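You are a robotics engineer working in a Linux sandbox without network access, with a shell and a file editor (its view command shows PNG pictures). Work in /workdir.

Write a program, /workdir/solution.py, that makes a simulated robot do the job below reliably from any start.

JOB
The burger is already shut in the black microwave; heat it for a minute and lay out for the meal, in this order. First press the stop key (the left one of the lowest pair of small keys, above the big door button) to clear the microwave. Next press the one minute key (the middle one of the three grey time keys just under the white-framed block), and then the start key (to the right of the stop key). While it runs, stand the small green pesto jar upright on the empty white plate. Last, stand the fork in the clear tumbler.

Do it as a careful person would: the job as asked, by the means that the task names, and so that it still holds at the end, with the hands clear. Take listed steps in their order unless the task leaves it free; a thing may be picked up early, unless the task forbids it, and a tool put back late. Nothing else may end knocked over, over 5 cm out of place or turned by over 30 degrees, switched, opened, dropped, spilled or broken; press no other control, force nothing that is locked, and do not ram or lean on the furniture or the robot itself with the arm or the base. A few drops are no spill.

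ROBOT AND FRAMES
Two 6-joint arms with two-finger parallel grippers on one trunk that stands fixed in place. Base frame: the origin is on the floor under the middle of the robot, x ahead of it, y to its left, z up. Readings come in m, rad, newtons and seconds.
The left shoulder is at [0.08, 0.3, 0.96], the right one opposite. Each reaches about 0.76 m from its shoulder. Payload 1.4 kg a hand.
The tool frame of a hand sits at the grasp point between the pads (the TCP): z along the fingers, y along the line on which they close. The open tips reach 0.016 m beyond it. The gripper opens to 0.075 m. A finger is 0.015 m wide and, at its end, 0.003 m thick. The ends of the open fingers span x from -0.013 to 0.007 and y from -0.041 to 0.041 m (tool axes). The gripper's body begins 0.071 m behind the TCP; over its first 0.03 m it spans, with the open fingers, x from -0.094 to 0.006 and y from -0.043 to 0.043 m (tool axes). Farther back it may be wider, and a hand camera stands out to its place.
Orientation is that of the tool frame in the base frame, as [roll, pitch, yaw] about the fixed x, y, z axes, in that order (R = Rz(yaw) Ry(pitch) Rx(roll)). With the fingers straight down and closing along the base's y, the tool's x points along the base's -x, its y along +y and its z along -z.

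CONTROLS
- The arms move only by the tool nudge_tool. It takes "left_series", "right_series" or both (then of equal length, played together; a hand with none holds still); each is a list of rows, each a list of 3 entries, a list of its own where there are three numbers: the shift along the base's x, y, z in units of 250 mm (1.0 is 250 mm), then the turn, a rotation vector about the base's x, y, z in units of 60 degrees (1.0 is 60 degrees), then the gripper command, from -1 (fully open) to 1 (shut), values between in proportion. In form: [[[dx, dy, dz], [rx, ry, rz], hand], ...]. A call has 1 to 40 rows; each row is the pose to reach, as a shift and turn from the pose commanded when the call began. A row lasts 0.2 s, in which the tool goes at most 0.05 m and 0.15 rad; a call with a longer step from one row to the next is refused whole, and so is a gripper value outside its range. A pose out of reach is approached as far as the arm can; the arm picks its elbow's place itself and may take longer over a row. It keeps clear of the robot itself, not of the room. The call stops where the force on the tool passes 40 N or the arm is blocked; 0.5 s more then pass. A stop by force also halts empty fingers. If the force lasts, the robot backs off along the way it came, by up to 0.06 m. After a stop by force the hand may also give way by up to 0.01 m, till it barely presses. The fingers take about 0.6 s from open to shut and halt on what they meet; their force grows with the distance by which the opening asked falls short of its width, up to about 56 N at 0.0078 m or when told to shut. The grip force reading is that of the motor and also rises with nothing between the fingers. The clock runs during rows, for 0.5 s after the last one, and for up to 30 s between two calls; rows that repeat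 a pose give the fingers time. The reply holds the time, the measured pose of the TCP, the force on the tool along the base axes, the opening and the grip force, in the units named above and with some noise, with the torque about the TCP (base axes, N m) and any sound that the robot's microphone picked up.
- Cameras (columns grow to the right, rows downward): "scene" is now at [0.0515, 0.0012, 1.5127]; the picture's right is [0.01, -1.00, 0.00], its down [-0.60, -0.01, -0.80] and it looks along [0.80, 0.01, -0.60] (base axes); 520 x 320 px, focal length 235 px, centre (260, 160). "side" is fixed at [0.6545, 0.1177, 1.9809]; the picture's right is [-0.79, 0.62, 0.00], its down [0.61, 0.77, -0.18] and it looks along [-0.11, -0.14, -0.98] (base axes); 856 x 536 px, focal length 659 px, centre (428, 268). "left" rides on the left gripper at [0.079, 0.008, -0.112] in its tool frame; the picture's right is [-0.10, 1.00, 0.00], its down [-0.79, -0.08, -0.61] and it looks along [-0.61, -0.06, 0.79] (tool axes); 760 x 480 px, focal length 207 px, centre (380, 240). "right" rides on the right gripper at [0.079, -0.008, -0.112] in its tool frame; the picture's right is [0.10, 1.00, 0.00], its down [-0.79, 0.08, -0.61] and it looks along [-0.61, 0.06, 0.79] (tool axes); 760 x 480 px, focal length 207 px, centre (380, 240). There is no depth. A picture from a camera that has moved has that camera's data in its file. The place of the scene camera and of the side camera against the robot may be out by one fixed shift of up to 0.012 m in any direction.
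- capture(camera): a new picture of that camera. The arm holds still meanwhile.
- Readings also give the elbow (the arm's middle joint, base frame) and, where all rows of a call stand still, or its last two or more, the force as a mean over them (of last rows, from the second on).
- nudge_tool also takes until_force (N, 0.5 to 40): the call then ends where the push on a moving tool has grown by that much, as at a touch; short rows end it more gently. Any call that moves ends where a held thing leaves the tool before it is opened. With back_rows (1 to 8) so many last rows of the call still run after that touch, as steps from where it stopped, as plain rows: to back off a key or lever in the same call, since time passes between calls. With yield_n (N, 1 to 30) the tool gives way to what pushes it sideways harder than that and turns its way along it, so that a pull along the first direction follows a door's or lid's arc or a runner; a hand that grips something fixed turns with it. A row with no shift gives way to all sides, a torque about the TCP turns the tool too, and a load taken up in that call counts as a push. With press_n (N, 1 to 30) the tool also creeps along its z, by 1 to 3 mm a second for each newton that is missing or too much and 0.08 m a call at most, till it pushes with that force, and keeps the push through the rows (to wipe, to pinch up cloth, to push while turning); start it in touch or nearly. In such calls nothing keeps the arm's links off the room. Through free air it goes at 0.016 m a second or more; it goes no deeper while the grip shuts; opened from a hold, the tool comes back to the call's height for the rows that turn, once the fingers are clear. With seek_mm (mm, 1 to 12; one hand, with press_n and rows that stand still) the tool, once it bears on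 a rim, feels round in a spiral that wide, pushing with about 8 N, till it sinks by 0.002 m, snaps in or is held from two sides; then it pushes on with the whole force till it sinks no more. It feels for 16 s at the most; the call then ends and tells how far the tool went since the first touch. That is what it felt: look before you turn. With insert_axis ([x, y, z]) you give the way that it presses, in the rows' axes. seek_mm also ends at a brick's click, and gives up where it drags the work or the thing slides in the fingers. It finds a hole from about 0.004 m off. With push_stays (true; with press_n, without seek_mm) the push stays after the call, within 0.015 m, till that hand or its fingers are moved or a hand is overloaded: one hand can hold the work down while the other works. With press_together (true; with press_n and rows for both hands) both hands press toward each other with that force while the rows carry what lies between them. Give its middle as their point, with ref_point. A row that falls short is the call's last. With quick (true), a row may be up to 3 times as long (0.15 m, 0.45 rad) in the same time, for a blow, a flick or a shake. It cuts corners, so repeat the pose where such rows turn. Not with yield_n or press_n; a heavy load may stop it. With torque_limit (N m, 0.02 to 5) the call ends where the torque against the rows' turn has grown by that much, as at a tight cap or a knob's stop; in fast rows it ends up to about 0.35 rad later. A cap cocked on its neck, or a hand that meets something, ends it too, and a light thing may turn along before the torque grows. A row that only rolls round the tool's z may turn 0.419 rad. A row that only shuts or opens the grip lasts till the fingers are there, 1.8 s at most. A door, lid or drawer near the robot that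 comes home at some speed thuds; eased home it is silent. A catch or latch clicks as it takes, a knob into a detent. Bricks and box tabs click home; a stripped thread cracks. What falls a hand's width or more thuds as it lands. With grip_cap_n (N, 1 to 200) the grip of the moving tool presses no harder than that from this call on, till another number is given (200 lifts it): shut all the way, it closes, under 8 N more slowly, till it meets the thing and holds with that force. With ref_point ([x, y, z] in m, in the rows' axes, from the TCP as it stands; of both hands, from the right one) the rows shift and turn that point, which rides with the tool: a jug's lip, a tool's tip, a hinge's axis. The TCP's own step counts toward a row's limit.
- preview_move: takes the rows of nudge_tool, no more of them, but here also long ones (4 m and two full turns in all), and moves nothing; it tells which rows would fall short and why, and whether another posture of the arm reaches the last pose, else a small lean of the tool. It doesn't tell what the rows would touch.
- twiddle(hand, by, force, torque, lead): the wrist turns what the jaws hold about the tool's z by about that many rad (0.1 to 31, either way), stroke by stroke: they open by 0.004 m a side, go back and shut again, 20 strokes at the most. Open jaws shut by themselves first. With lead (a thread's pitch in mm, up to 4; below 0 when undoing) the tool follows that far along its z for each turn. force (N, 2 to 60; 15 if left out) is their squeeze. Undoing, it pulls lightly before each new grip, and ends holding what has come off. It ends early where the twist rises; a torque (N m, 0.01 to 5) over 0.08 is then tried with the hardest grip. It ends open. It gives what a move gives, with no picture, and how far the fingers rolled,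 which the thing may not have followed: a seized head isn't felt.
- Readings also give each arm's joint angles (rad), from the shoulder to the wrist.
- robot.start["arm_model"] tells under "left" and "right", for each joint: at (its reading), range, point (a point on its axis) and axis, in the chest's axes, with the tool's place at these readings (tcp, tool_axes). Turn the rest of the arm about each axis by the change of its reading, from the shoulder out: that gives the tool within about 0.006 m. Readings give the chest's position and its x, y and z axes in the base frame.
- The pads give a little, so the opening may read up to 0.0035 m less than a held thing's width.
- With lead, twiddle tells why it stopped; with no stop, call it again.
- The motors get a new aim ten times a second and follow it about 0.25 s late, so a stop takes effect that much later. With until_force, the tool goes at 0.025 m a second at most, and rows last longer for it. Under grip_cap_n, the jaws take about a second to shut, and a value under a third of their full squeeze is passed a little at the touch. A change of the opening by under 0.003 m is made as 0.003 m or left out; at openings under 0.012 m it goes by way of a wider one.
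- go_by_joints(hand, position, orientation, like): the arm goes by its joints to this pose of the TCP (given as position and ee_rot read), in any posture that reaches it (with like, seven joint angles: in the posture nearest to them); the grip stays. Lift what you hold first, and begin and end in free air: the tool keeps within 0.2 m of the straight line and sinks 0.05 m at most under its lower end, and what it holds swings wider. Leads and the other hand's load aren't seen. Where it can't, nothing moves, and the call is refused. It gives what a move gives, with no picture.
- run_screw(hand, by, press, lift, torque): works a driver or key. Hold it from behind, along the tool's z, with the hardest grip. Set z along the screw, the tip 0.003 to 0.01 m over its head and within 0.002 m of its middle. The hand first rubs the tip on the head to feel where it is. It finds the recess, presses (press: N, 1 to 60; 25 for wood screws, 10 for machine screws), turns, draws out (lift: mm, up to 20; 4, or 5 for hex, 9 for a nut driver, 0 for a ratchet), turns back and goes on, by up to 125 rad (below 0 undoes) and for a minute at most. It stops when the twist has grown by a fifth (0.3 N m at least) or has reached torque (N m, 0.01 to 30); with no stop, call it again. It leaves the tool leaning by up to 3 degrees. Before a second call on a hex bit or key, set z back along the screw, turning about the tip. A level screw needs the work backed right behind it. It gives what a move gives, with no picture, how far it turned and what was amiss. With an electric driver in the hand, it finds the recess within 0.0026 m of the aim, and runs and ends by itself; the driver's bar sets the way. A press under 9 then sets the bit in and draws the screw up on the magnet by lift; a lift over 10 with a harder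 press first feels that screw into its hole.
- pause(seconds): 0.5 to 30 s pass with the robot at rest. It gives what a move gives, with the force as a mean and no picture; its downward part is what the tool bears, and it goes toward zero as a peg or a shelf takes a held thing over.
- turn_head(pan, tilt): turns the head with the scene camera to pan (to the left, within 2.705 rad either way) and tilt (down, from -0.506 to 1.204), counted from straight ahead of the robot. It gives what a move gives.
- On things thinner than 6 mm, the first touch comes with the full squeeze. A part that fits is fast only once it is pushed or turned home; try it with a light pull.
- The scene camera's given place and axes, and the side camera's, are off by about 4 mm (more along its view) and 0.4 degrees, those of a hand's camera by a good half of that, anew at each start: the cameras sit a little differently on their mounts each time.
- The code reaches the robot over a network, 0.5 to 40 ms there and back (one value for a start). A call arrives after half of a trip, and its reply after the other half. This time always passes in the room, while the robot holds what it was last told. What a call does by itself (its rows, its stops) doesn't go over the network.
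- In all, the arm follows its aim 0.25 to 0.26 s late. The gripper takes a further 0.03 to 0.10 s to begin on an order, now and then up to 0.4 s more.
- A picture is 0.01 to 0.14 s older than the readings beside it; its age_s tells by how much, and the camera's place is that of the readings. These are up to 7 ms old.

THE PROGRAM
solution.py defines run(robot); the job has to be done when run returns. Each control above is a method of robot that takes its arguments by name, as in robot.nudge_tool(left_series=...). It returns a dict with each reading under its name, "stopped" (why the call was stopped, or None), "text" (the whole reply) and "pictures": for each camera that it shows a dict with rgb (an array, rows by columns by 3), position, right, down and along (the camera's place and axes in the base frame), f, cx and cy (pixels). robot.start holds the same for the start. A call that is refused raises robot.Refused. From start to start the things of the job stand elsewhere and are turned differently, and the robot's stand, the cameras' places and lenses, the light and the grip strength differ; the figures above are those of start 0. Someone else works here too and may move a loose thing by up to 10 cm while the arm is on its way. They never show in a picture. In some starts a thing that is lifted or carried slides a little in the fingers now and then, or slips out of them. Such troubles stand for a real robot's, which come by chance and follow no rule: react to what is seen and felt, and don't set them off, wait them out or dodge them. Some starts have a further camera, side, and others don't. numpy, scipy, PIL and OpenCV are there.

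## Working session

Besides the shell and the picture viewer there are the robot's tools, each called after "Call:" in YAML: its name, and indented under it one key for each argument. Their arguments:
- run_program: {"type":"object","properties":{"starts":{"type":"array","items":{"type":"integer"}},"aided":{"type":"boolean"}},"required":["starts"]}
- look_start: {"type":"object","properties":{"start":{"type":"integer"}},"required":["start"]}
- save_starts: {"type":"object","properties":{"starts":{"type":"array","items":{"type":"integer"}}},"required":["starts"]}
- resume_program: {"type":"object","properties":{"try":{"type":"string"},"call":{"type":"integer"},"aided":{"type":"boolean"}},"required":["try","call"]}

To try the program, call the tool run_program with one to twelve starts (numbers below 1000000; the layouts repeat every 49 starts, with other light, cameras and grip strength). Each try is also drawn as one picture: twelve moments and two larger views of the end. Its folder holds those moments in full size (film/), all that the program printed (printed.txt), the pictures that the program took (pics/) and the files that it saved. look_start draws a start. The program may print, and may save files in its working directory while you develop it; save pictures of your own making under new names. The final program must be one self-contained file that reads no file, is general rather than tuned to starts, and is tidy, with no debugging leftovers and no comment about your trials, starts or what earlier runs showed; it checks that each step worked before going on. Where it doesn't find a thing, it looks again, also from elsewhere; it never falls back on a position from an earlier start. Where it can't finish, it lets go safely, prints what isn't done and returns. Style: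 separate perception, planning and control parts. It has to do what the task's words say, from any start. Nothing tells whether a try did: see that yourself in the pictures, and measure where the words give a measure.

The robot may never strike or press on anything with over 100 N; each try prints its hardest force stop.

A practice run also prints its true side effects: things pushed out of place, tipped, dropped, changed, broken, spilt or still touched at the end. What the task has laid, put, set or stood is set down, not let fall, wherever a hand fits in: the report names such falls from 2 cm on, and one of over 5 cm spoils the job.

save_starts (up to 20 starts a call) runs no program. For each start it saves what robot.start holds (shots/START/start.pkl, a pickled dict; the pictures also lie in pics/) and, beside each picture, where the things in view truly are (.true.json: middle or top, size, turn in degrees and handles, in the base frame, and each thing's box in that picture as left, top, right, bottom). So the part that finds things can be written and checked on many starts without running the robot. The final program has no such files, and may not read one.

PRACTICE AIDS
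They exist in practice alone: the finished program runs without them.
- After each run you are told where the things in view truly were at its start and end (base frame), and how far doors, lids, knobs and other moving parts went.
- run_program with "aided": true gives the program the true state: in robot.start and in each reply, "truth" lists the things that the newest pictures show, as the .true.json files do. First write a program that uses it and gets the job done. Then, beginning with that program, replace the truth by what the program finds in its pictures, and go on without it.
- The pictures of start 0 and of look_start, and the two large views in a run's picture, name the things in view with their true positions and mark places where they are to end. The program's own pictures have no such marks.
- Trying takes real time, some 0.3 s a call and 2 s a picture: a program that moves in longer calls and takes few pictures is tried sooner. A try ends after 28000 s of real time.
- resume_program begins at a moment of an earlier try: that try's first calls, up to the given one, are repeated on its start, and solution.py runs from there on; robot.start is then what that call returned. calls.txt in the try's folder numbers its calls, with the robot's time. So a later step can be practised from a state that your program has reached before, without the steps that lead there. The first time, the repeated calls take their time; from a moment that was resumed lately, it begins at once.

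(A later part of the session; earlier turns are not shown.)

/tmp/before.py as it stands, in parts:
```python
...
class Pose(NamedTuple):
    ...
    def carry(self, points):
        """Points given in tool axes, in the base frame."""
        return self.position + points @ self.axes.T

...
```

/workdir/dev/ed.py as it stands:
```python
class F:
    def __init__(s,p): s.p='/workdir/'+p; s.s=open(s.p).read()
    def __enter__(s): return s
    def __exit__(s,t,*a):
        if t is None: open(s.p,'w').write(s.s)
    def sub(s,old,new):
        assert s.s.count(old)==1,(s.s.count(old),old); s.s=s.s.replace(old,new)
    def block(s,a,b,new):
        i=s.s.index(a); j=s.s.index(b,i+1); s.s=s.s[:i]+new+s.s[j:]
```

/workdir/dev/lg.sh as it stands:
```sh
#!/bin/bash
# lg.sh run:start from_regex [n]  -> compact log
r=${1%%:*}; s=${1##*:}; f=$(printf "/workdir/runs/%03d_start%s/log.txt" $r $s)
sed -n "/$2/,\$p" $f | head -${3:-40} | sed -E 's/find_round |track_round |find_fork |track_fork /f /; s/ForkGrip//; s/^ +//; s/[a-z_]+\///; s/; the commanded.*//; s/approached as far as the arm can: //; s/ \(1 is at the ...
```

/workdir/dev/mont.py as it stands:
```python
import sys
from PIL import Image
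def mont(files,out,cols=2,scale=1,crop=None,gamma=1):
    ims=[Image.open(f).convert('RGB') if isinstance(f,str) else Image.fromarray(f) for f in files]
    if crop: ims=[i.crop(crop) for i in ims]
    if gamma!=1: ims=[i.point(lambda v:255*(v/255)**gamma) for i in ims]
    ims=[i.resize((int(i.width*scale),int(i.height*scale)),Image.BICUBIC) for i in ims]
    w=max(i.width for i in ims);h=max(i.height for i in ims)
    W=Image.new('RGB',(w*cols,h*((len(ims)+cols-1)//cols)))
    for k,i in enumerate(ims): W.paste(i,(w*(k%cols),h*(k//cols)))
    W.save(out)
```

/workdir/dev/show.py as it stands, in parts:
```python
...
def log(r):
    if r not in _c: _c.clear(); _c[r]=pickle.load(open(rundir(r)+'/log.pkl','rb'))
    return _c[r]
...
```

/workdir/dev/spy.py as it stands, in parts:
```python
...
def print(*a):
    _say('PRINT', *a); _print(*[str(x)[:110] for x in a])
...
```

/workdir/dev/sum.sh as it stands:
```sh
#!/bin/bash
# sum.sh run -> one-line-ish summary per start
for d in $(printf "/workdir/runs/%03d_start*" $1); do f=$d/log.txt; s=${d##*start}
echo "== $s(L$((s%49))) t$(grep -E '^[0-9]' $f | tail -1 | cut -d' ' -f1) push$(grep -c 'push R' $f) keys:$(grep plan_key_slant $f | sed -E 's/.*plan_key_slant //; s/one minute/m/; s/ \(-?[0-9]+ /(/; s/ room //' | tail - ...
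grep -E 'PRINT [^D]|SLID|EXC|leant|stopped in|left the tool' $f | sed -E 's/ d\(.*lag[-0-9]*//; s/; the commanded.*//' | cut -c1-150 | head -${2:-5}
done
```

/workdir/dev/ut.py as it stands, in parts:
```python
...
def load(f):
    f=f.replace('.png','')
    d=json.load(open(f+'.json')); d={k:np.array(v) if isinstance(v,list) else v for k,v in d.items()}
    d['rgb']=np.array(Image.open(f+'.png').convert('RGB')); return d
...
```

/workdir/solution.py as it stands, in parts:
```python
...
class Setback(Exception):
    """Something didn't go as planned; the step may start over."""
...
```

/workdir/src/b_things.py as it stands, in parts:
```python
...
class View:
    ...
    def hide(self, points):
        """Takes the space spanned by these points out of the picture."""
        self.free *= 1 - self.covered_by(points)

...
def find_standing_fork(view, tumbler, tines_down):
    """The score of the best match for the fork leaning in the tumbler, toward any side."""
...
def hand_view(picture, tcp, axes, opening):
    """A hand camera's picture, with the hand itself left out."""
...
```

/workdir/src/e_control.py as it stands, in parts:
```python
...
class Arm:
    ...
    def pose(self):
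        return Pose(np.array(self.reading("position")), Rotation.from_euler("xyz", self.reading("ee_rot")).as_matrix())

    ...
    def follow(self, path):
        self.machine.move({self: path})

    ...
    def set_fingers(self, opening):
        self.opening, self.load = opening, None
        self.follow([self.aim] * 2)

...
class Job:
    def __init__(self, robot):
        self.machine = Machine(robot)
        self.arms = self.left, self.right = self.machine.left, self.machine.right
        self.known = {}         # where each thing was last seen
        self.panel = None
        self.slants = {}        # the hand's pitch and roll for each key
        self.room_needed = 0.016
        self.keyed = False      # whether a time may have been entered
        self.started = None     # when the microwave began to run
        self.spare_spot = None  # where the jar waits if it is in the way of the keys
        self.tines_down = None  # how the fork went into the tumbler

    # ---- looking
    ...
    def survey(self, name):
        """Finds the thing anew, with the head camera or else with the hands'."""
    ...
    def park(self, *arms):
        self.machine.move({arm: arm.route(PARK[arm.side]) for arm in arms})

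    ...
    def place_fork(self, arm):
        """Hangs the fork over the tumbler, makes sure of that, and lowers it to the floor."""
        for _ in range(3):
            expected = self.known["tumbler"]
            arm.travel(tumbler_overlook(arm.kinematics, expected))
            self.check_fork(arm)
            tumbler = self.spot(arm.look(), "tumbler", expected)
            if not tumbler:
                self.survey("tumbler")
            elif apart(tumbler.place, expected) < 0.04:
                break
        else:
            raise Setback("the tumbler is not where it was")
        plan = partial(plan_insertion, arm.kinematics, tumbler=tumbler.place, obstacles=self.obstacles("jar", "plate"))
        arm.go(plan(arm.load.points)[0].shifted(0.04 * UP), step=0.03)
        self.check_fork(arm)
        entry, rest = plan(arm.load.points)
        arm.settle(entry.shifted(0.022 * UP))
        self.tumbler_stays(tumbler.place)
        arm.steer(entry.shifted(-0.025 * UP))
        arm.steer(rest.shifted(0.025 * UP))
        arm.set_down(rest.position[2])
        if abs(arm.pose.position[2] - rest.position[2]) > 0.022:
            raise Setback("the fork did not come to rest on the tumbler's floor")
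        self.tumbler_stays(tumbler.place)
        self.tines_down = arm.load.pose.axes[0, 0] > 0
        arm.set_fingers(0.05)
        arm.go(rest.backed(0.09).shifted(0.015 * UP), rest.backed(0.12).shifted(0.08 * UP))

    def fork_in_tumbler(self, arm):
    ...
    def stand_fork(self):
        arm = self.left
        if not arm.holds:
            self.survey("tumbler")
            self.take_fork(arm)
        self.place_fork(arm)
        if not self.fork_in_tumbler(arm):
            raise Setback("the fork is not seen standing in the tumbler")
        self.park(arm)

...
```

View /workdir/m1.png

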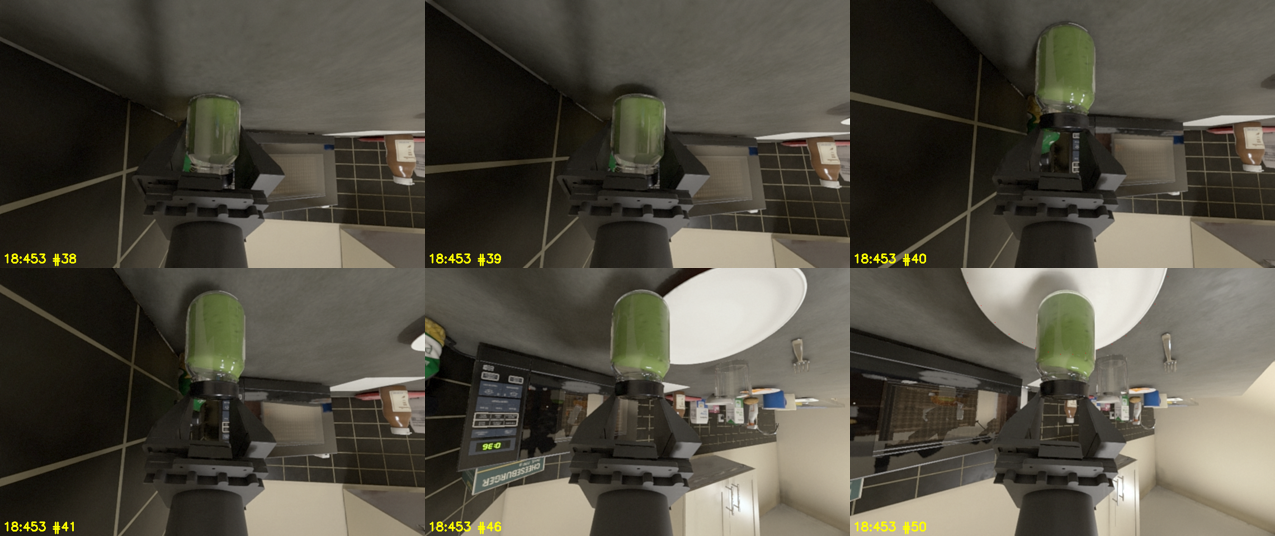

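Call:
run_program:
  starts: [508,518,523,526,527,537,493,495,497,499,501,503]
  aided: false

```text
start 508: the program ran to its end; ended at 141 s after 153 calls; force stops 0; side effects: none; picture: runs/019_start508/film.png
truly, at the start (base frame, m): stop key middle [0.804, -0.389, 0.976], slid to -0.0 (shut 0.0, open 0.001); start key middle [0.793, -0.427, 0.977], slid to -0.0 (shut 0.0, open 0.001); green pesto jar middle [0.599, -0.292, 0.943], turned -55.0 degrees; side plate middle [0.452, -0.055, 0.91], turned 4.0 degrees; fork middle [0.465, 0.192, 0.911], turned 112.0 degrees; tumbler middle [0.59, 0.11, 0.946], turned -90.0 degrees; lid middle [0.599, -0.292, 0.983], turned -55.0 degrees; top drawer middle [0.592, 0.367, 0.779], slid to 0.0 (shut 0.0, open 0.475); second drawer middle [0.592, 0.367, 0.635], slid to 0.0 (shut 0.0, open 0.475); right cupboard door middle [0.394, -0.235, 0.51], turned to 0.0 degrees (shut 0.0, open 108.0)
truly, at the end (base frame, m): stop key middle [0.804, -0.389, 0.976], slid to -0.0 (shut 0.0, open 0.001); one min key middle [0.798, -0.409, 1.046], slid to -0.0 (shut 0.0, open 0.001); start key middle [0.793, -0.427, 0.977], slid to -0.0 (shut 0.0, open 0.001); green pesto jar middle [0.454, -0.054, 0.949], turned -31.0 degrees; side plate middle [0.452, -0.055, 0.91], turned 4.0 degrees; fork middle [0.618, 0.096, 0.99], turned 153.0 degrees; tumbler middle [0.59, 0.11, 0.946], turned -90.0 degrees; lid middle [0.454, -0.054, 0.989], turned -31.0 degrees
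truly, parts that move: stop key slides from 0 (shut) to 1 (open) mm: -0 at the start, -0 to -0 on the way, -0 at the end; start key slides from 0 (shut) to 1 (open) mm: -0 at the start, -0 to -0 on the way, -0 at the end; top drawer slides from 0 (shut) to 475 (open) mm: 0 at the start, 0 to 0 on the way, 0 at the end; second drawer slides from 0 (shut) to 475 (open) mm: 0 at the start, 0 to 0 on the way, 0 at the end; right cupboard door turns from 0 (shut) to 108 (open) degrees: 0 at the start, 0 to 0 on the way, 0 at the end; one min key slides from 0 (shut) to 1 (open) mm: -0 at the start, -0 to -0 on the way, -0 at the end; pizza key slides from 0 (shut) to 1 (open) mm: -0 at the start, -0 to -0 on the way, -0 at the end; baked potato key slides from 0 (shut) to 1 (open) mm: -0 at the start, -0 to -0 on the way, -0 at the end
Done.

start 518: the program ran to its end; ended at 145 s after 161 calls; force stops 0; side effects: none; picture: runs/019_start518/film.png
truly, at the start (base frame, m): stop key middle [0.804, -0.289, 0.976], slid to -0.0 (shut 0.0, open 0.001); start key middle [0.793, -0.327, 0.977], slid to -0.0 (shut 0.0, open 0.001); green pesto jar middle [0.592, -0.2, 0.943], turned -131.0 degrees; side plate middle [0.466, -0.002, 0.91], turned -179.0 degrees; fork middle [0.464, 0.356, 0.911], turned 152.0 degrees; tumbler middle [0.543, 0.164, 0.946], turned -110.0 degrees; lid middle [0.592, -0.2, 0.983], turned -131.0 degrees; top drawer middle [0.592, 0.467, 0.779], slid to 0.0 (shut 0.0, open 0.475); second drawer middle [0.592, 0.467, 0.635], slid to 0.0 (shut 0.0, open 0.475); right cupboard door middle [0.394, -0.135, 0.51], turned to 0.0 degrees (shut 0.0, open 108.0); pasta bag middle [0.714, -0.409, 0.962], turned -180.0 degrees
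truly, at the end (base frame, m): stop key middle [0.804, -0.289, 0.976], slid to -0.0 (shut 0.0, open 0.001); one min key middle [0.798, -0.309, 1.046], slid to -0.0 (shut 0.0, open 0.001); start key middle [0.793, -0.327, 0.977], slid to -0.0 (shut 0.0, open 0.001); green pesto jar middle [0.467, -0.003, 0.949], turned -97.0 degrees; side plate middle [0.466, -0.002, 0.91], turned -179.0 degrees; fork middle [0.577, 0.157, 0.99], turned 165.0 degrees; tumbler middle [0.547, 0.164, 0.946], turned -110.0 degrees; lid middle [0.467, -0.003, 0.989], turned -97.0 degrees
truly, parts that move: stop key slides from 0 (shut) to 1 (open) mm: -0 at the start, -0 to -0 on the way, -0 at the end; start key slides from 0 (shut) to 1 (open) mm: -0 at the start, -0 to -0 on the way, -0 at the end; top drawer slides from 0 (shut) to 475 (open) mm: 0 at the start, 0 to 0 on the way, 0 at the end; second drawer slides from 0 (shut) to 475 (open) mm: 0 at the start, 0 to 0 on the way, 0 at the end; right cupboard door turns from 0 (shut) to 108 (open) degrees: 0 at the start, 0 to 0 on the way, 0 at the end; one min key slides from 0 (shut) to 1 (open) mm: -0 at the start, -0 to -0 on the way, -0 at the end; thaw by weight key slides from 0 (shut) to 1 (open) mm: -0 at the start, -0 to -0 on the way, -0 at the end; pizza key slides from 0 (shut) to 1 (open) mm: -0 at the start, -0 to -0 on the way, -0 at the end
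Done.

start 523: the program ran to its end; ended at 136 s after 155 calls; force stops 0; side effects: none; picture: runs/019_start523/film.png
truly, at the start (base frame, m): stop key middle [0.754, -0.389, 0.976], slid to -0.0 (shut 0.0, open 0.001); one min key middle [0.748, -0.409, 1.046], slid to -0.0 (shut 0.0, open 0.001); start key middle [0.743, -0.427, 0.977], slid to -0.0 (shut 0.0, open 0.001); green pesto jar middle [0.554, -0.357, 0.943], turned -111.0 degrees; side plate middle [0.517, -0.12, 0.91], turned 122.0 degrees; fork middle [0.361, 0.217, 0.911], turned 104.0 degrees; tumbler middle [0.553, 0.182, 0.946], turned 22.0 degrees; lid middle [0.554, -0.357, 0.983], turned -111.0 degrees; top drawer middle [0.542, 0.367, 0.779], slid to 0.0 (shut 0.0, open 0.475); cheese slice middle [0.645, 0.54, 0.909]; microwave wall switch middle [0.666, -0.539, 1.046], turned to 10.0 degrees (shut -10.0, open 10.0); cheese saucer middle [0.645, 0.54, 0.91], turned -90.0 degrees; pasta bag middle [0.664, -0.509, 0.962], turned -180.0 degrees
truly, at the end (base frame, m): stop key middle [0.754, -0.389, 0.976], slid to -0.0 (shut 0.0, open 0.001); one min key middle [0.748, -0.409, 1.046], slid to -0.0 (shut 0.0, open 0.001); start key middle [0.743, -0.427, 0.977], slid to -0.0 (shut 0.0, open 0.001); green pesto jar middle [0.521, -0.118, 0.949], turned -87.0 degrees; side plate middle [0.517, -0.12, 0.91], turned 122.0 degrees; fork middle [0.583, 0.175, 0.99], turned 166.0 degrees; tumbler middle [0.553, 0.182, 0.946], turned 22.0 degrees; lid middle [0.521, -0.118, 0.989], turned -87.0 degrees; microwave wall switch middle [0.666, -0.539, 1.046], turned to 10.0 degrees (shut -10.0, open 10.0)
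truly, parts that move: stop key slides from 0 (shut) to 1 (open) mm: -0 at the start, -0 to -0 on the way, -0 at the end; one min key slides from 0 (shut) to 1 (open) mm: -0 at the start, -0 to -0 on the way, -0 at the end; start key slides from 0 (shut) to 1 (open) mm: -0 at the start, -0 to -0 on the way, -0 at the end; top drawer slides from 0 (shut) to 475 (open) mm: 0 at the start, 0 to 0 on the way, 0 at the end; microwave wall switch turns from -10 (shut) to 10 (open) degrees: 10 at the start, 10 to 10 on the way, 10 at the end; pizza key slides from 0 (shut) to 1 (open) mm: -0 at the start, -0 to -0 on the way, -0 at the end; thaw by weight key slides from 0 (shut) to 1 (open) mm: -0 at the start, -0 to -0 on the way, -0 at the end; baked potato key slides from 0 (shut) to 1 (open) mm: -0 at the start, -0 to -0 on the way, -0 at the end
Done.

start 526: the program ran to its end; ended at 146 s after 163 calls; force stops 0; side effects: none; picture: runs/019_start526/film.png
truly, at the start (base frame, m): stop key middle [0.804, -0.289, 0.976], slid to -0.0 (shut 0.0, open 0.001); one min key middle [0.798, -0.309, 1.046], slid to -0.0 (shut 0.0, open 0.001); start key middle [0.793, -0.327, 0.977], slid to -0.0 (shut 0.0, open 0.001); green pesto jar middle [0.59, -0.265, 0.943], turned -171.0 degrees; side plate middle [0.472, 0.023, 0.91], turned 5.0 degrees; fork middle [0.426, 0.257, 0.911], turned 152.0 degrees; tumbler middle [0.591, 0.223, 0.946], turned -177.0 degrees; lid middle [0.59, -0.265, 0.983], turned -171.0 degrees; top drawer middle [0.592, 0.467, 0.779], slid to 0.0 (shut 0.0, open 0.475); second drawer middle [0.592, 0.467, 0.635], slid to 0.0 (shut 0.0, open 0.475); right cupboard door middle [0.394, -0.135, 0.51], turned to 0.0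 degrees (shut 0.0, open 108.0); pasta bag middle [0.714, -0.409, 0.962], turned -180.0 degrees
truly, at the end (base frame, m): stop key middle [0.804, -0.289, 0.976], slid to -0.0 (shut 0.0, open 0.001); one min key middle [0.798, -0.309, 1.046], slid to -0.0 (shut 0.0, open 0.001); start key middle [0.793, -0.327, 0.977], slid to -0.0 (shut 0.0, open 0.001); green pesto jar middle [0.47, 0.027, 0.949], turned -137.0 degrees; side plate middle [0.472, 0.023, 0.91], turned 5.0 degrees; fork middle [0.618, 0.22, 0.99], turned 179.0 degrees; tumbler middle [0.587, 0.219, 0.946], turned -177.0 degrees; lid middle [0.47, 0.027, 0.989], turned -137.0 degrees
truly, parts that move: stop key slides from 0 (shut) to 1 (open) mm: -0 at the start, -0 to -0 on the way, -0 at the end; one min key slides from 0 (shut) to 1 (open) mm: -0 at the start, -0 to -0 on the way, -0 at the end; start key slides from 0 (shut) to 1 (open) mm: -0 at the start, -0 to -0 on the way, -0 at the end; top drawer slides from 0 (shut) to 475 (open) mm: 0 at the start, 0 to 0 on the way, 0 at the end; second drawer slides from 0 (shut) to 475 (open) mm: 0 at the start, 0 to 0 on the way, 0 at the end; right cupboard door turns from 0 (shut) to 108 (open) degrees: 0 at the start, 0 to 0 on the way, 0 at the end; thaw by weight key slides from 0 (shut) to 1 (open) mm: -0 at the start, -0 to -0 on the way, -0 at the end; pizza key slides from 0 (shut) to 1 (open) mm: -0 at the start, -0 to -0 on the way, -0 at the end
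Done.

start 527: the program ran to its end; ended at 143 s after 150 calls; force stops 0; side effects: none; picture: runs/019_start527/film.png
truly, at the start (base frame, m): stop key middle [0.804, -0.289, 0.976], slid to -0.0 (shut 0.0, open 0.001); one min key middle [0.798, -0.309, 1.046], slid to -0.0 (shut 0.0, open 0.001); start key middle [0.793, -0.327, 0.977], slid to -0.0 (shut 0.0, open 0.001); green pesto jar middle [0.599, -0.202, 0.943], turned -119.0 degrees; side plate middle [0.486, 0.021, 0.91], turned 15.0 degrees; fork middle [0.487, 0.282, 0.911], turned 111.0 degrees; tumbler middle [0.608, 0.281, 0.946], turned -53.0 degrees; lid middle [0.599, -0.202, 0.983], turned -119.0 degrees; top drawer middle [0.592, 0.467, 0.779], slid to 0.0 (shut 0.0, open 0.475); second drawer middle [0.592, 0.467, 0.635], slid to 0.0 (shut 0.0, open 0.475); right cupboard door middle [0.394, -0.135, 0.51], turned to 0.0 degrees (shut 0.0, open 108.0); pasta bag middle [0.714, -0.409, 0.962], turned -180.0 degrees
truly, at the end (base frame, m): stop key middle [0.804, -0.289, 0.976], slid to -0.0 (shut 0.0, open 0.001); one min key middle [0.798, -0.309, 1.046], slid to -0.0 (shut 0.0, open 0.001); start key middle [0.793, -0.327, 0.977], slid to -0.0 (shut 0.0, open 0.001); green pesto jar middle [0.485, 0.02, 0.949], turned -94.0 degrees; side plate middle [0.486, 0.021, 0.91], turned 15.0 degrees; fork middle [0.638, 0.283, 0.988], turned 4.0 degrees; tumbler middle [0.608, 0.281, 0.946], turned -53.0 degrees
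truly, parts that move: stop key slides from 0 (shut) to 1 (open) mm: -0 at the start, -0 to -0 on the way, -0 at the end; one min key slides from 0 (shut) to 1 (open) mm: -0 at the start, -0 to -0 on the way, -0 at the end; start key slides from 0 (shut) to 1 (open) mm: -0 at the start, -0 to -0 on the way, -0 at the end; top drawer slides from 0 (shut) to 475 (open) mm: 0 at the start, 0 to 0 on the way, 0 at the end; second drawer slides from 0 (shut) to 475 (open) mm: 0 at the start, 0 to 0 on the way, 0 at the end; right cupboard door turns from 0 (shut) to 108 (open) degrees: 0 at the start, 0 to 0 on the way, 0 at the end; thaw by weight key slides from 0 (shut) to 1 (open) mm: -0 at the start, -0 to -0 on the way, -0 at the end; pizza key slides from 0 (shut) to 1 (open) mm: -0 at the start, -0 to -0 on the way, -0 at the end
Done.

start 537: the program ran to its end; ended at 135 s after 153 calls; force stops 0; side effects: none; picture: runs/019_start537/film.png
truly, at the start (base frame, m): stop key middle [0.804, -0.289, 0.976], slid to -0.0 (shut 0.0, open 0.001); one min key middle [0.798, -0.309, 1.046], slid to -0.0 (shut 0.0, open 0.001); start key middle [0.793, -0.327, 0.977], slid to -0.0 (shut 0.0, open 0.001); green pesto jar middle [0.585, -0.225, 0.943], turned -135.0 degrees; side plate middle [0.48, 0.013, 0.91], turned 11.0 degrees; fork middle [0.516, 0.315, 0.911], turned -15.0 degrees; tumbler middle [0.531, 0.209, 0.946], turned 106.0 degrees; lid middle [0.585, -0.225, 0.983], turned -135.0 degrees; top drawer middle [0.592, 0.467, 0.779], slid to 0.0 (shut 0.0, open 0.475); second drawer middle [0.592, 0.467, 0.635], slid to 0.0 (shut 0.0, open 0.475); right cupboard door middle [0.394, -0.135, 0.51], turned to 0.0 degrees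 (shut 0.0, open 108.0); pasta bag middle [0.714, -0.409, 0.962], turned -180.0 degrees
truly, at the end (base frame, m): stop key middle [0.804, -0.289, 0.976], slid to -0.0 (shut 0.0, open 0.001); one min key middle [0.798, -0.309, 1.046], slid to -0.0 (shut 0.0, open 0.001); start key middle [0.793, -0.327, 0.977], slid to -0.0 (shut 0.0, open 0.001); green pesto jar middle [0.477, 0.009, 0.949], turned -106.0 degrees; side plate middle [0.48, 0.013, 0.91], turned 11.0 degrees; fork middle [0.56, 0.202, 0.988], turned -17.0 degrees; tumbler middle [0.531, 0.209, 0.946], turned 106.0 degrees; lid middle [0.477, 0.009, 0.989], turned -106.0 degrees; microwave wall switch middle [0.716, -0.439, 1.046], turned to 10.0 degrees (shut -10.0, open 10.0)
truly, parts that move: stop key slides from 0 (shut) to 1 (open) mm: -0 at the start, -0 to -0 on the way, -0 at the end; one min key slides from 0 (shut) to 1 (open) mm: -0 at the start, -0 to -0 on the way, -0 at the end; start key slides from 0 (shut) to 1 (open) mm: -0 at the start, -0 to -0 on the way, -0 at the end; top drawer slides from 0 (shut) to 475 (open) mm: 0 at the start, 0 to 0 on the way, 0 at the end; second drawer slides from 0 (shut) to 475 (open) mm: 0 at the start, 0 to 0 on the way, 0 at the end; right cupboard door turns from 0 (shut) to 108 (open) degrees: 0 at the start, 0 to 0 on the way, 0 at the end; microwave wall switch turns from -10 (shut) to 10 (open) degrees: 10 at the start, 10 to 10 on the way, 10 at the end; pizza key slides from 0 (shut) to 1 (open) mm: -0 at the start, -0 to -0 on the way, -0 at the end
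Done.

start 493: the program ran to its end; ended at 103 s after 116 calls; force stops 0; side effects: none; picture: runs/019_start493/film.png
truly, at the start (base frame, m): stop key middle [0.804, -0.339, 0.976], slid to -0.0 (shut 0.0, open 0.001); one min key middle [0.798, -0.359, 1.046], slid to -0.0 (shut 0.0, open 0.001); start key middle [0.793, -0.377, 0.977], slid to -0.0 (shut 0.0, open 0.001); green pesto jar middle [0.415, -0.231, 0.943], turned 31.0 degrees; side plate middle [0.461, -0.024, 0.91], turned -176.0 degrees; fork middle [0.445, 0.298, 0.911], turned -132.0 degrees; tumbler middle [0.609, 0.206, 0.946], turned -84.0 degrees; lid middle [0.415, -0.231, 0.983], turned 30.0 degrees; top drawer middle [0.592, 0.417, 0.779], slid to 0.0 (shut 0.0, open 0.475); second drawer middle [0.592, 0.417, 0.635], slid to 0.0 (shut 0.0, open 0.475); right cupboard door middle [0.394, -0.185, 0.51], turned to 0.0 degrees (shut 0.0, open 108.0); pasta bag middle [0.714, -0.459, 0.962], turned -180.0 degrees
truly, at the end (base frame, m): stop key middle [0.804, -0.339, 0.976], slid to -0.0 (shut 0.0, open 0.001); one min key middle [0.798, -0.359, 1.046], slid to -0.0 (shut 0.0, open 0.001); start key middle [0.793, -0.377, 0.977], slid to -0.0 (shut 0.0, open 0.001); green pesto jar middle [0.466, -0.023, 0.949], turned 43.0 degrees; side plate middle [0.461, -0.024, 0.91], turned -176.0 degrees; fork middle [0.64, 0.203, 0.99], turned 175.0 degrees; tumbler middle [0.609, 0.206, 0.946], turned -84.0 degrees; lid middle [0.466, -0.023, 0.989], turned 43.0 degrees
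truly, parts that move: stop key slides from 0 (shut) to 1 (open) mm: -0 at the start, -0 to -0 on the way, -0 at the end; one min key slides from 0 (shut) to 1 (open) mm: -0 at the start, -0 to -0 on the way, -0 at the end; start key slides from 0 (shut) to 1 (open) mm: -0 at the start, -0 to -0 on the way, -0 at the end; top drawer slides from 0 (shut) to 475 (open) mm: 0 at the start, 0 to 0 on the way, 0 at the end; second drawer slides from 0 (shut) to 475 (open) mm: 0 at the start, 0 to 0 on the way, 0 at the end; right cupboard door turns from 0 (shut) to 108 (open) degrees: 0 at the start, 0 to 0 on the way, 0 at the end; thaw by weight key slides from 0 (shut) to 1 (open) mm: -0 at the start, -0 to -0 on the way, -0 at the end; pizza key slides from 0 (shut) to 1 (open) mm: -0 at the start, -0 to -0 on the way, -0 at the end
Done.

start 495: the program ran to its end; ended at 102 s after 115 calls; force stops 0; side effects: none; picture: runs/019_start495/film.png
truly, at the start (base frame, m): stop key middle [0.804, -0.289, 0.976], slid to -0.0 (shut 0.0, open 0.001); one min key middle [0.798, -0.309, 1.046], slid to -0.0 (shut 0.0, open 0.001); start key middle [0.793, -0.327, 0.977], slid to -0.0 (shut 0.0, open 0.001); green pesto jar middle [0.535, -0.206, 0.943], turned -12.0 degrees; side plate middle [0.584, 0.013, 0.91], turned 82.0 degrees; fork middle [0.465, 0.367, 0.911], turned -30.0 degrees; tumbler middle [0.59, 0.24, 0.946], turned -37.0 degrees; lid middle [0.535, -0.206, 0.983], turned -12.0 degrees; top drawer middle [0.592, 0.467, 0.779], slid to 0.0 (shut 0.0, open 0.475); second drawer middle [0.592, 0.467, 0.635], slid to 0.0 (shut 0.0, open 0.475); right cupboard door middle [0.394, -0.135, 0.51], turned to 0.0 degrees (shut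 0.0, open 108.0); pasta bag middle [0.714, -0.409, 0.962], turned -180.0 degrees
truly, at the end (base frame, m): stop key middle [0.804, -0.289, 0.976], slid to -0.0 (shut 0.0, open 0.001); one min key middle [0.798, -0.309, 1.046], slid to -0.0 (shut 0.0, open 0.001); start key middle [0.793, -0.327, 0.977], slid to -0.0 (shut 0.0, open 0.001); green pesto jar middle [0.583, 0.012, 0.949], turned 9.0 degrees; side plate middle [0.584, 0.013, 0.91], turned 82.0 degrees; fork middle [0.619, 0.236, 0.988], turned -7.0 degrees; tumbler middle [0.59, 0.24, 0.946], turned -37.0 degrees
truly, parts that move: stop key slides from 0 (shut) to 1 (open) mm: -0 at the start, -0 to -0 on the way, -0 at the end; one min key slides from 0 (shut) to 1 (open) mm: -0 at the start, -0 to -0 on the way, -0 at the end; start key slides from 0 (shut) to 1 (open) mm: -0 at the start, -0 to -0 on the way, -0 at the end; top drawer slides from 0 (shut) to 475 (open) mm: 0 at the start, 0 to 0 on the way, 0 at the end; second drawer slides from 0 (shut) to 475 (open) mm: 0 at the start, 0 to 0 on the way, 0 at the end; right cupboard door turns from 0 (shut) to 108 (open) degrees: 0 at the start, 0 to 0 on the way, 0 at the end; microwave wall switch turns from -10 (shut) to 10 (open) degrees: 10 at the start, 10 to 10 on the way, 10 at the end; pizza key slides from 0 (shut) to 1 (open) mm: -0 at the start, -0 to -0 on the way, -0 at the end
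Done.

start 497: the program ran to its end; ended at 107 s after 115 calls; force stops 0; side effects: none; picture: runs/019_start497/film.png
truly, at the start (base frame, m): stop key middle [0.804, -0.389, 0.976], slid to -0.0 (shut 0.0, open 0.001); one min key middle [0.798, -0.409, 1.046], slid to -0.0 (shut 0.0, open 0.001); start key middle [0.793, -0.427, 0.977], slid to -0.0 (shut 0.0, open 0.001); green pesto jar middle [0.56, -0.264, 0.943], turned -30.0 degrees; side plate middle [0.529, -0.1, 0.91], turned 94.0 degrees; fork middle [0.413, 0.224, 0.911], turned 109.0 degrees; tumbler middle [0.519, 0.111, 0.946], turned 173.0 degrees; lid middle [0.56, -0.264, 0.983], turned -30.0 degrees; top drawer middle [0.592, 0.367, 0.779], slid to 0.0 (shut 0.0, open 0.475); second drawer middle [0.592, 0.367, 0.635], slid to 0.0 (shut 0.0, open 0.475); right cupboard door middle [0.394, -0.235, 0.51], turned to 0.0 degrees (shut 0.0, open 108.0)
truly, at the end (base frame, m): stop key middle [0.804, -0.389, 0.976], slid to -0.0 (shut 0.0, open 0.001); one min key middle [0.798, -0.409, 1.046], slid to -0.0 (shut 0.0, open 0.001); start key middle [0.793, -0.427, 0.977], slid to -0.0 (shut 0.0, open 0.001); green pesto jar middle [0.534, -0.098, 0.949], turned -9.0 degrees; side plate middle [0.529, -0.1, 0.91], turned 94.0 degrees; fork middle [0.545, 0.096, 0.989], turned -21.0 degrees; tumbler middle [0.519, 0.111, 0.946], turned 173.0 degrees; lid middle [0.534, -0.098, 0.989], turned -9.0 degrees
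truly, parts that move: stop key slides from 0 (shut) to 1 (open) mm: -0 at the start, -0 to -0 on the way, -0 at the end; one min key slides from 0 (shut) to 1 (open) mm: -0 at the start, -0 to -0 on the way, -0 at the end; start key slides from 0 (shut) to 1 (open) mm: -0 at the start, -0 to -0 on the way, -0 at the end; top drawer slides from 0 (shut) to 475 (open) mm: 0 at the start, 0 to 0 on the way, 0 at the end; second drawer slides from 0 (shut) to 475 (open) mm: 0 at the start, 0 to 0 on the way, 0 at the end; right cupboard door turns from 0 (shut) to 108 (open) degrees: 0 at the start, 0 to 0 on the way, 0 at the end; thaw by weight key slides from 0 (shut) to 1 (open) mm: -0 at the start, -0 to -0 on the way, -0 at the end; pizza key slides from 0 (shut) to 1 (open) mm: -0 at the start, -0 to -0 on the way, -0 at the end
Done.

start 499: the program ran to its end; ended at 109 s after 118 calls; force stops 0; side effects: none; picture: runs/019_start499/film.png
truly, at the start (base frame, m): stop key middle [0.804, -0.289, 0.976], slid to -0.0 (shut 0.0, open 0.001); one min key middle [0.798, -0.309, 1.046], slid to -0.0 (shut 0.0, open 0.001); start key middle [0.793, -0.327, 0.977], slid to -0.0 (shut 0.0, open 0.001); green pesto jar middle [0.532, -0.276, 0.943], turned -90.0 degrees; side plate middle [0.454, 0.018, 0.91], turned 95.0 degrees; fork middle [0.478, 0.294, 0.911], turned -74.0 degrees; tumbler middle [0.6, 0.264, 0.946], turned -59.0 degrees; lid middle [0.532, -0.276, 0.983], turned -90.0 degrees; top drawer middle [0.592, 0.467, 0.779], slid to 0.0 (shut 0.0, open 0.475); second drawer middle [0.592, 0.467, 0.635], slid to 0.0 (shut 0.0, open 0.475); right cupboard door middle [0.394, -0.135, 0.51], turned to 0.0 degrees (shut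 0.0, open 108.0); pasta bag middle [0.714, -0.409, 0.962], turned -180.0 degrees
truly, at the end (base frame, m): stop key middle [0.804, -0.289, 0.976], slid to -0.0 (shut 0.0, open 0.001); one min key middle [0.798, -0.309, 1.046], slid to -0.0 (shut 0.0, open 0.001); start key middle [0.793, -0.327, 0.977], slid to -0.0 (shut 0.0, open 0.001); green pesto jar middle [0.458, 0.026, 0.949], turned -54.0 degrees; side plate middle [0.454, 0.018, 0.91], turned 95.0 degrees; fork middle [0.632, 0.263, 0.991], turned -179.0 degrees; tumbler middle [0.601, 0.264, 0.946], turned -60.0 degrees; lid middle [0.458, 0.026, 0.989], turned -54.0 degrees
truly, parts that move: stop key slides from 0 (shut) to 1 (open) mm: -0 at the start, -0 to -0 on the way, -0 at the end; one min key slides from 0 (shut) to 1 (open) mm: -0 at the start, -0 to -0 on the way, -0 at the end; start key slides from 0 (shut) to 1 (open) mm: -0 at the start, -0 to -0 on the way, -0 at the end; top drawer slides from 0 (shut) to 475 (open) mm: 0 at the start, 0 to 0 on the way, 0 at the end; second drawer slides from 0 (shut) to 475 (open) mm: 0 at the start, 0 to 0 on the way, 0 at the end; right cupboard door turns from 0 (shut) to 108 (open) degrees: 0 at the start, 0 to 0 on the way, 0 at the end; thaw by weight key slides from 0 (shut) to 1 (open) mm: -0 at the start, -0 to -0 on the way, -0 at the end; pizza key slides from 0 (shut) to 1 (open) mm: -0 at the start, -0 to -0 on the way, -0 at the end
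Done.

start 501: the program ran to its end; ended at 107 s after 120 calls; force stops 0; side effects: none; picture: runs/019_start501/film.png
truly, at the start (base frame, m): stop key middle [0.804, -0.289, 0.976], slid to -0.0 (shut 0.0, open 0.001); one min key middle [0.798, -0.309, 1.046], slid to -0.0 (shut 0.0, open 0.001); start key middle [0.793, -0.327, 0.977], slid to -0.0 (shut 0.0, open 0.001); green pesto jar middle [0.496, -0.171, 0.943], turned -30.0 degrees; side plate middle [0.527, 0.065, 0.91], turned 95.0 degrees; fork middle [0.451, 0.3, 0.911], turned 33.0 degrees; tumbler middle [0.61, 0.258, 0.946], turned 101.0 degrees; lid middle [0.496, -0.171, 0.983], turned -30.0 degrees; top drawer middle [0.592, 0.467, 0.779], slid to 0.0 (shut 0.0, open 0.475); second drawer middle [0.592, 0.467, 0.635], slid to 0.0 (shut 0.0, open 0.475); right cupboard door middle [0.394, -0.135, 0.51], turned to 0.0 degrees (shut 0.0, open 108.0); pasta bag middle [0.714, -0.409, 0.962], turned -180.0 degrees
truly, at the end (base frame, m): stop key middle [0.804, -0.289, 0.976], slid to -0.0 (shut 0.0, open 0.001); one min key middle [0.798, -0.309, 1.046], slid to -0.0 (shut 0.0, open 0.001); start key middle [0.793, -0.327, 0.977], slid to -0.0 (shut 0.0, open 0.001); green pesto jar middle [0.523, 0.065, 0.949], turned -8.0 degrees; side plate middle [0.527, 0.065, 0.91], turned 95.0 degrees; fork middle [0.639, 0.257, 0.988], turned -3.0 degrees; tumbler middle [0.61, 0.258, 0.946], turned 101.0 degrees
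truly, parts that move: stop key slides from 0 (shut) to 1 (open) mm: -0 at the start, -0 to -0 on the way, -0 at the end; one min key slides from 0 (shut) to 1 (open) mm: -0 at the start, -0 to -0 on the way, -0 at the end; start key slides from 0 (shut) to 1 (open) mm: -0 at the start, -0 to -0 on the way, -0 at the end; top drawer slides from 0 (shut) to 475 (open) mm: 0 at the start, 0 to 0 on the way, 0 at the end; second drawer slides from 0 (shut) to 475 (open) mm: 0 at the start, 0 to 0 on the way, 0 at the end; right cupboard door turns from 0 (shut) to 108 (open) degrees: 0 at the start, 0 to 0 on the way, 0 at the end; thaw by weight key slides from 0 (shut) to 1 (open) mm: -0 at the start, -0 to -0 on the way, -0 at the end; pizza key slides from 0 (shut) to 1 (open) mm: -0 at the start, -0 to -0 on the way, -0 at the end
Done.

start 503: the program ran to its end; ended at 105 s after 118 calls; force stops 0; side effects: none; picture: runs/019_start503/film.png
truly, at the start (base frame, m): stop key middle [0.754, -0.339, 0.976], slid to -0.0 (shut 0.0, open 0.001); one min key middle [0.748, -0.359, 1.046], slid to -0.0 (shut 0.0, open 0.001); start key middle [0.743, -0.377, 0.977], slid to -0.0 (shut 0.0, open 0.001); green pesto jar middle [0.51, -0.339, 0.943], turned 115.0 degrees; side plate middle [0.494, -0.02, 0.91], turned 103.0 degrees; fork middle [0.357, 0.273, 0.911], turned -114.0 degrees; tumbler middle [0.535, 0.25, 0.946], turned -89.0 degrees; lid middle [0.51, -0.339, 0.983], turned 115.0 degrees; pasta bag middle [0.664, -0.459, 0.962], turned -180.0 degrees; microwave wall switch middle [0.666, -0.489, 1.046], turned to 10.0 degrees (shut -10.0, open 10.0); ten sec key middle [0.742, -0.379, 1.046], slid to -0.0 (shut 0.0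, open 0.001); cook power key middle [0.748, -0.359, 1.031], slid to -0.0 (shut 0.0, open 0.001); weight up key middle [0.744, -0.374, 1.012], slid to -0.0 (shut 0.0, open 0.001); ready meal key middle [0.742, -0.379, 1.065], slid to -0.0 (shut 0.0, open 0.001); hot drink key middle [0.748, -0.359, 1.065], slid to -0.0 (shut 0.0, open 0.001); time of day key middle [0.744, -0.374, 0.997], slid to -0.0 (shut 0.0, open 0.001)
truly, at the end (base frame, m): stop key middle [0.754, -0.339, 0.976], slid to -0.0 (shut 0.0, open 0.001); one min key middle [0.748, -0.359, 1.046], slid to -0.0 (shut 0.0, open 0.001); start key middle [0.743, -0.377, 0.977], slid to -0.0 (shut 0.0, open 0.001); green pesto jar middle [0.495, -0.019, 0.949], turned 153.0 degrees; side plate middle [0.494, -0.02, 0.91], turned 103.0 degrees; fork middle [0.565, 0.243, 0.99], turned 166.0 degrees; tumbler middle [0.535, 0.25, 0.946], turned -89.0 degrees; lid middle [0.495, -0.019, 0.989], turned 153.0 degrees; microwave wall switch middle [0.666, -0.489, 1.046], turned to 10.0 degrees (shut -10.0, open 10.0)
truly, parts that move: stop key slides from 0 (shut) to 1 (open) mm: -0 at the start, -0 to -0 on the way, -0 at the end; one min key slides from 0 (shut) to 1 (open) mm: -0 at the start, -0 to -0 on the way, -0 at the end; start key slides from 0 (shut) to 1 (open) mm: -0 at the start, -0 to -0 on the way, -0 at the end; microwave wall switch turns from -10 (shut) to 10 (open) degrees: 10 at the start, 10 to 10 on the way, 10 at the end; ten sec key slides from 0 (shut) to 1 (open) mm: -0 at the start, -0 to -0 on the way, -0 at the end; cook power key slides from 0 (shut) to 1 (open) mm: -0 at the start, -0 to -0 on the way, -0 at the end; weight up key slides from 0 (shut) to 1 (open) mm: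 -0 at the start, -0 to -0 on the way, -0 at the end; ready meal key slides from 0 (shut) to 1 (open) mm: -0 at the start, -0 to -0 on the way, -0 at the end
Done.
```

```bash
cd /workdir && bash dev/sum.sh 19 4
```

```text
== 493(L3) t103.3 push15 keys:stop(8 95)41 m(8 95)72 start(8 95)47   (True,0,0) stand 0.79
   #26 find_held_jar SLID by(-0 -0 -7)
   #27 find_held_jar SLID by(-0 0 7)
   #28 find_held_jar SLID by(0 -0 -42)
== 495(L5) t101.7 push15 keys:stop(14 75)16 m(8 95)43 start(20 95)27   (False,5,0) stand 0.79
== 497(L7) t107.0 push15 keys:stop(20 95)25 m(8 95)44 start(14 75)25   (False,0,0) stand 0.77
== 499(L9) t108.7 push15 keys:stop(14 75)17 m(8 95)43 start(20 95)25   (True,0,0) stand 0.68
== 501(L11) t107.4 push15 keys:stop(17 95)26 m(8 95)51 start(11 95)24   (False,5,0) stand 0.65
== 503(L13) t105.4 push15 keys:stop(17 75)28 m(8 95)29 start(20 75)29   (True,0,0) stand 0.70
== 508(L18) t141.3 push14 keys:stop(8 95)41 m(8 95)80 start(8 95)59  spare (606 -213 900) bare 0.86 (True,0,-10) stand 0.75
== 518(L28) t145.0 push15 keys:stop(8 95)53 m(8 95)54 start(8 95)27  spare (542 -376 900) bare 0.91 (True,10,0) stand 0.69
== 523(L33) t135.7 push14 keys:stop(8 95)77 m(8 95)64 start(8 95)41  spare (496 -482 900) bare 0.91 (True,0,0) stand 0.78
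== 526(L36) t146.4 push15 keys:stop(8 95)67 m(8 95)71 start(8 95)37  spare (538 -377 900) bare 0.87 (True,20,0)(True,5,-10) stand 0.77
== 527(L37) t142.7 push15 keys:stop(8 95)49 m(8 95)95 start(8 95)82  spare (609 -95 900) bare 0.82 (False,0,0) stand 0.76
   #14 find_held_jar SLID by(0 -0 -24)
== 537(L47) t134.7 push14 keys:stop(8 95)66 m(8 95)64 start(8 95)38  spare (545 -382 900) bare 0.88 (False,20,10) stand 0.79
```

```bash
cd /workdir && bash dev/lg.sh 19:527 '#12 ' 16 | cut -c1-100; bash dev/lg.sh 19:493 '#26 ' 8 | cut -c1-100; cd dev; python show.py 4 0.42 19:527 12 13 14 15 19:493 26 27 28 31
cat > t_empty.py <<'EOF'
import sys,glob,pickle,numpy as np
sys.path.insert(0,'/workdir')
src=''.join(open(f).read() for f in sorted(glob.glob('/workdir/src/*.py'))); exec(src)
import __main__
out=[]
for d in sorted(glob.glob('/workdir/runs/01[89]_start*')):
    L=pickle.load(open(d+'/log.pkl','rb'))
    for e in L:
        s=[x for x in e.get('seen',[]) if x[0]=='tumbler']
        if e['cam']=='left' and s and 'left' in e['load']:
            r=e['last']; P=Pose(np.array(r['left_position']),Rotation.from_euler('xyz',r['left_ee_rot']).as_matrix())
            v=hand_view(e['pic'],*P,r['left_gripper_width']); pose,hull=e['load']['left']; v.hide(P.carry(Pose(*pose).carry(hull)))
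            out.append(max(find_standing_fork(v,s[0][1],t) for t in (True,False))); break
print(np.round(sorted(out),2))
EOF
OMP_NUM_THREADS=1 python t_empty.py 2>&1 | tail -4
```

```text
#12 f right sto jar 0.69 (603 -203 892)
20 steer R n3 d(44 6 -32) p(609 -201 924) F(-10 -1 -0) w75 lag1
22 set_fingers R n2 d(0 0 0) p(612 -200 926) F(-1 1 0) w58 lag3
24 steer R n3 d(0 0 40) p(610 -201 950) F(-0 1 -2) w52 lag-12
#14 find_held_jar SLID by(0 -0 -24)
25 steer R n3 d(0 0 39) p(603 -201 975) F(-10 -1 -7) w52 lag-27
26 steer R n1 d(0 0 14) p(604 -202 991) F(-8 -1 -7) w52 lag-25
28 steer R n3 d(5 54 -0) p(607 -150 994) F(-9 -3 -7) w52 lag-22
29 steer R n2 d(4 29 -3) p(613 -121 990) F(-14 -4 -8) w52 lag-21
30 steer R n2 d(2 29 -0) p(614 -94 988) F(-9 -4 -5) w52 lag-23
32 steer R n2 d(1 2 -24) p(618 -92 971) F(5 1 -0) w52 lag-15
33 lower R n3 d(0 0 -15) p(618 -91 954) F(4 1 0) w52 lag-17
34 lower R n1 d(0 0 -6) p(621 -90 953) F(4 0 1) w52 lag-12
34 lower R n1 d(0 0 -6) p(624 -89 953) F(6 1 3) w52 lag-6
35 set_down R n2 d(0 0 10) p(622 -89 953) F(-6 -2 -4) w52 lag-17
37 set_fingers R n2 d(0 0 0) p(622 -90 953) F(1 -0 0) w74 lag-17
#26 find_held_jar SLID by(-0 -0 -7)
41 steer R n4 d(0 0 47) p(420 -231 960) F(0 -0 -6) w57 lag-21
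#27 find_held_jar SLID by(-0 0 7)
43 steer R n2 d(0 0 15) p(426 -230 981) F(2 -1 -3) w49 lag-14
#28 find_held_jar SLID by(0 -0 -42)
45 steer R n3 d(0 0 36) p(422 -231 1008) F(-1 -2 -7) w49 lag-24
46 steer R n3 d(12 54 9) p(434 -180 1022) F(-4 -2 -7) w49 lag-19
48 steer R n3 d(12 54 -5) p(445 -130 1015) F(1 1 -2) w49 lag-21
[0.29 0.29 0.33 0.34 0.34 0.34 0.38 0.38 0.4  0.4  0.42 0.42 0.43 0.44
 0.45 0.45 0.46 0.47 0.47 0.47 0.48 0.49 0.49 0.52]
```

View /workdir/m1.png

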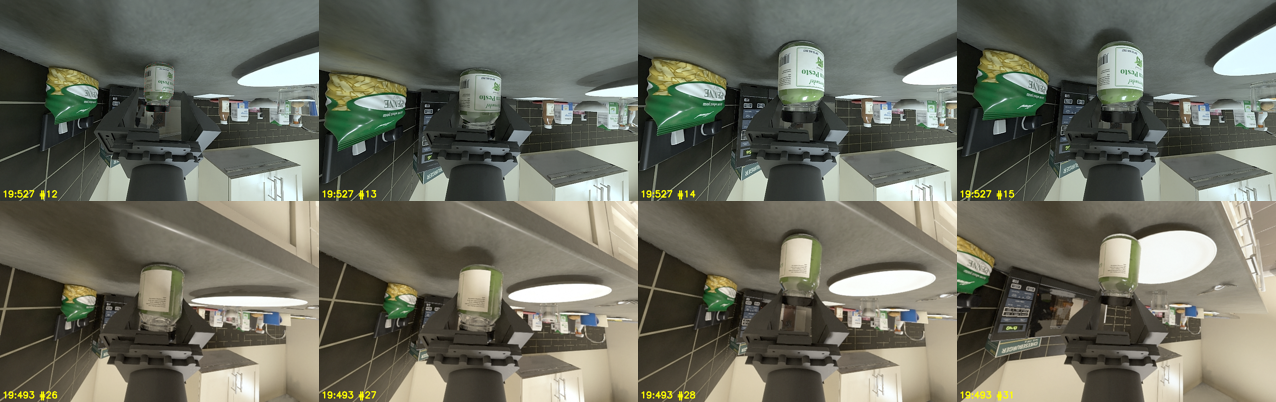

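```bash
cd /workdir && PYTHONPATH=dev python - <<'EOF'
from ed import F
with F('src/e_control.py') as f:
    f.sub('''        self.tines_down = None  # how the fork went into the tumbler
''','''        self.tines_down = None  # which way round the fork hung over the tumbler, once it has
''')
    f.sub('''        self.tines_down = arm.load.pose.axes[0, 0] > 0
        arm.set_fingers(0.05)
''','''        arm.set_fingers(0.05)
''')
    f.sub('''        entry, rest = plan(arm.load.points)
''','''        entry, rest = plan(arm.load.points)
        self.tines_down = arm.load.pose.axes[0, 0] > 0
''')
    f.sub('''        arm = self.left
        if not arm.holds:
            self.survey("tumbler")
''','''        arm = self.left
        if not arm.holds:
            if self.tines_down is not None and self.fork_in_tumbler(arm):
                return self.park(arm)
            self.survey("tumbler")
''')
EOF
cat > dev/p_drop.py <<'EOF'

_sd = Arm.set_down; _once = []
def _sd2(s, floor):
    if s.side == 'left' and s.load is not None and len(s.load.hull) > 20 and not _once:
        _once.append(1); s.opening = 0.02; s.follow([s.aim] * 2); s.follow([s.aim] * 2); s.load = None
        raise Setback('forced drop')
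    return _sd(s, floor)
Arm.set_down = _sd2
EOF
python build.py dev/p_drop.py && grep -n -A14 'def stand_fork' solution.py
```

```text
1600:    def stand_fork(self):
1601-        arm = self.left
1602-        if not arm.holds:
1603-            if self.tines_down is not None and self.fork_in_tumbler(arm):
1604-                return self.park(arm)
1605-            self.survey("tumbler")
1606-            self.take_fork(arm)
1607-        self.place_fork(arm)
1608-        if not self.fork_in_tumbler(arm):
1609-            raise Setback("the fork is not seen standing in the tumbler")
1610-        self.park(arm)
1611-
1612-    def finish(self):
1613-        """Waits out the minute, and brings the jar back if it is then seen off the plate."""
1614-        self.machine.wait_until(self.started + 60)
```

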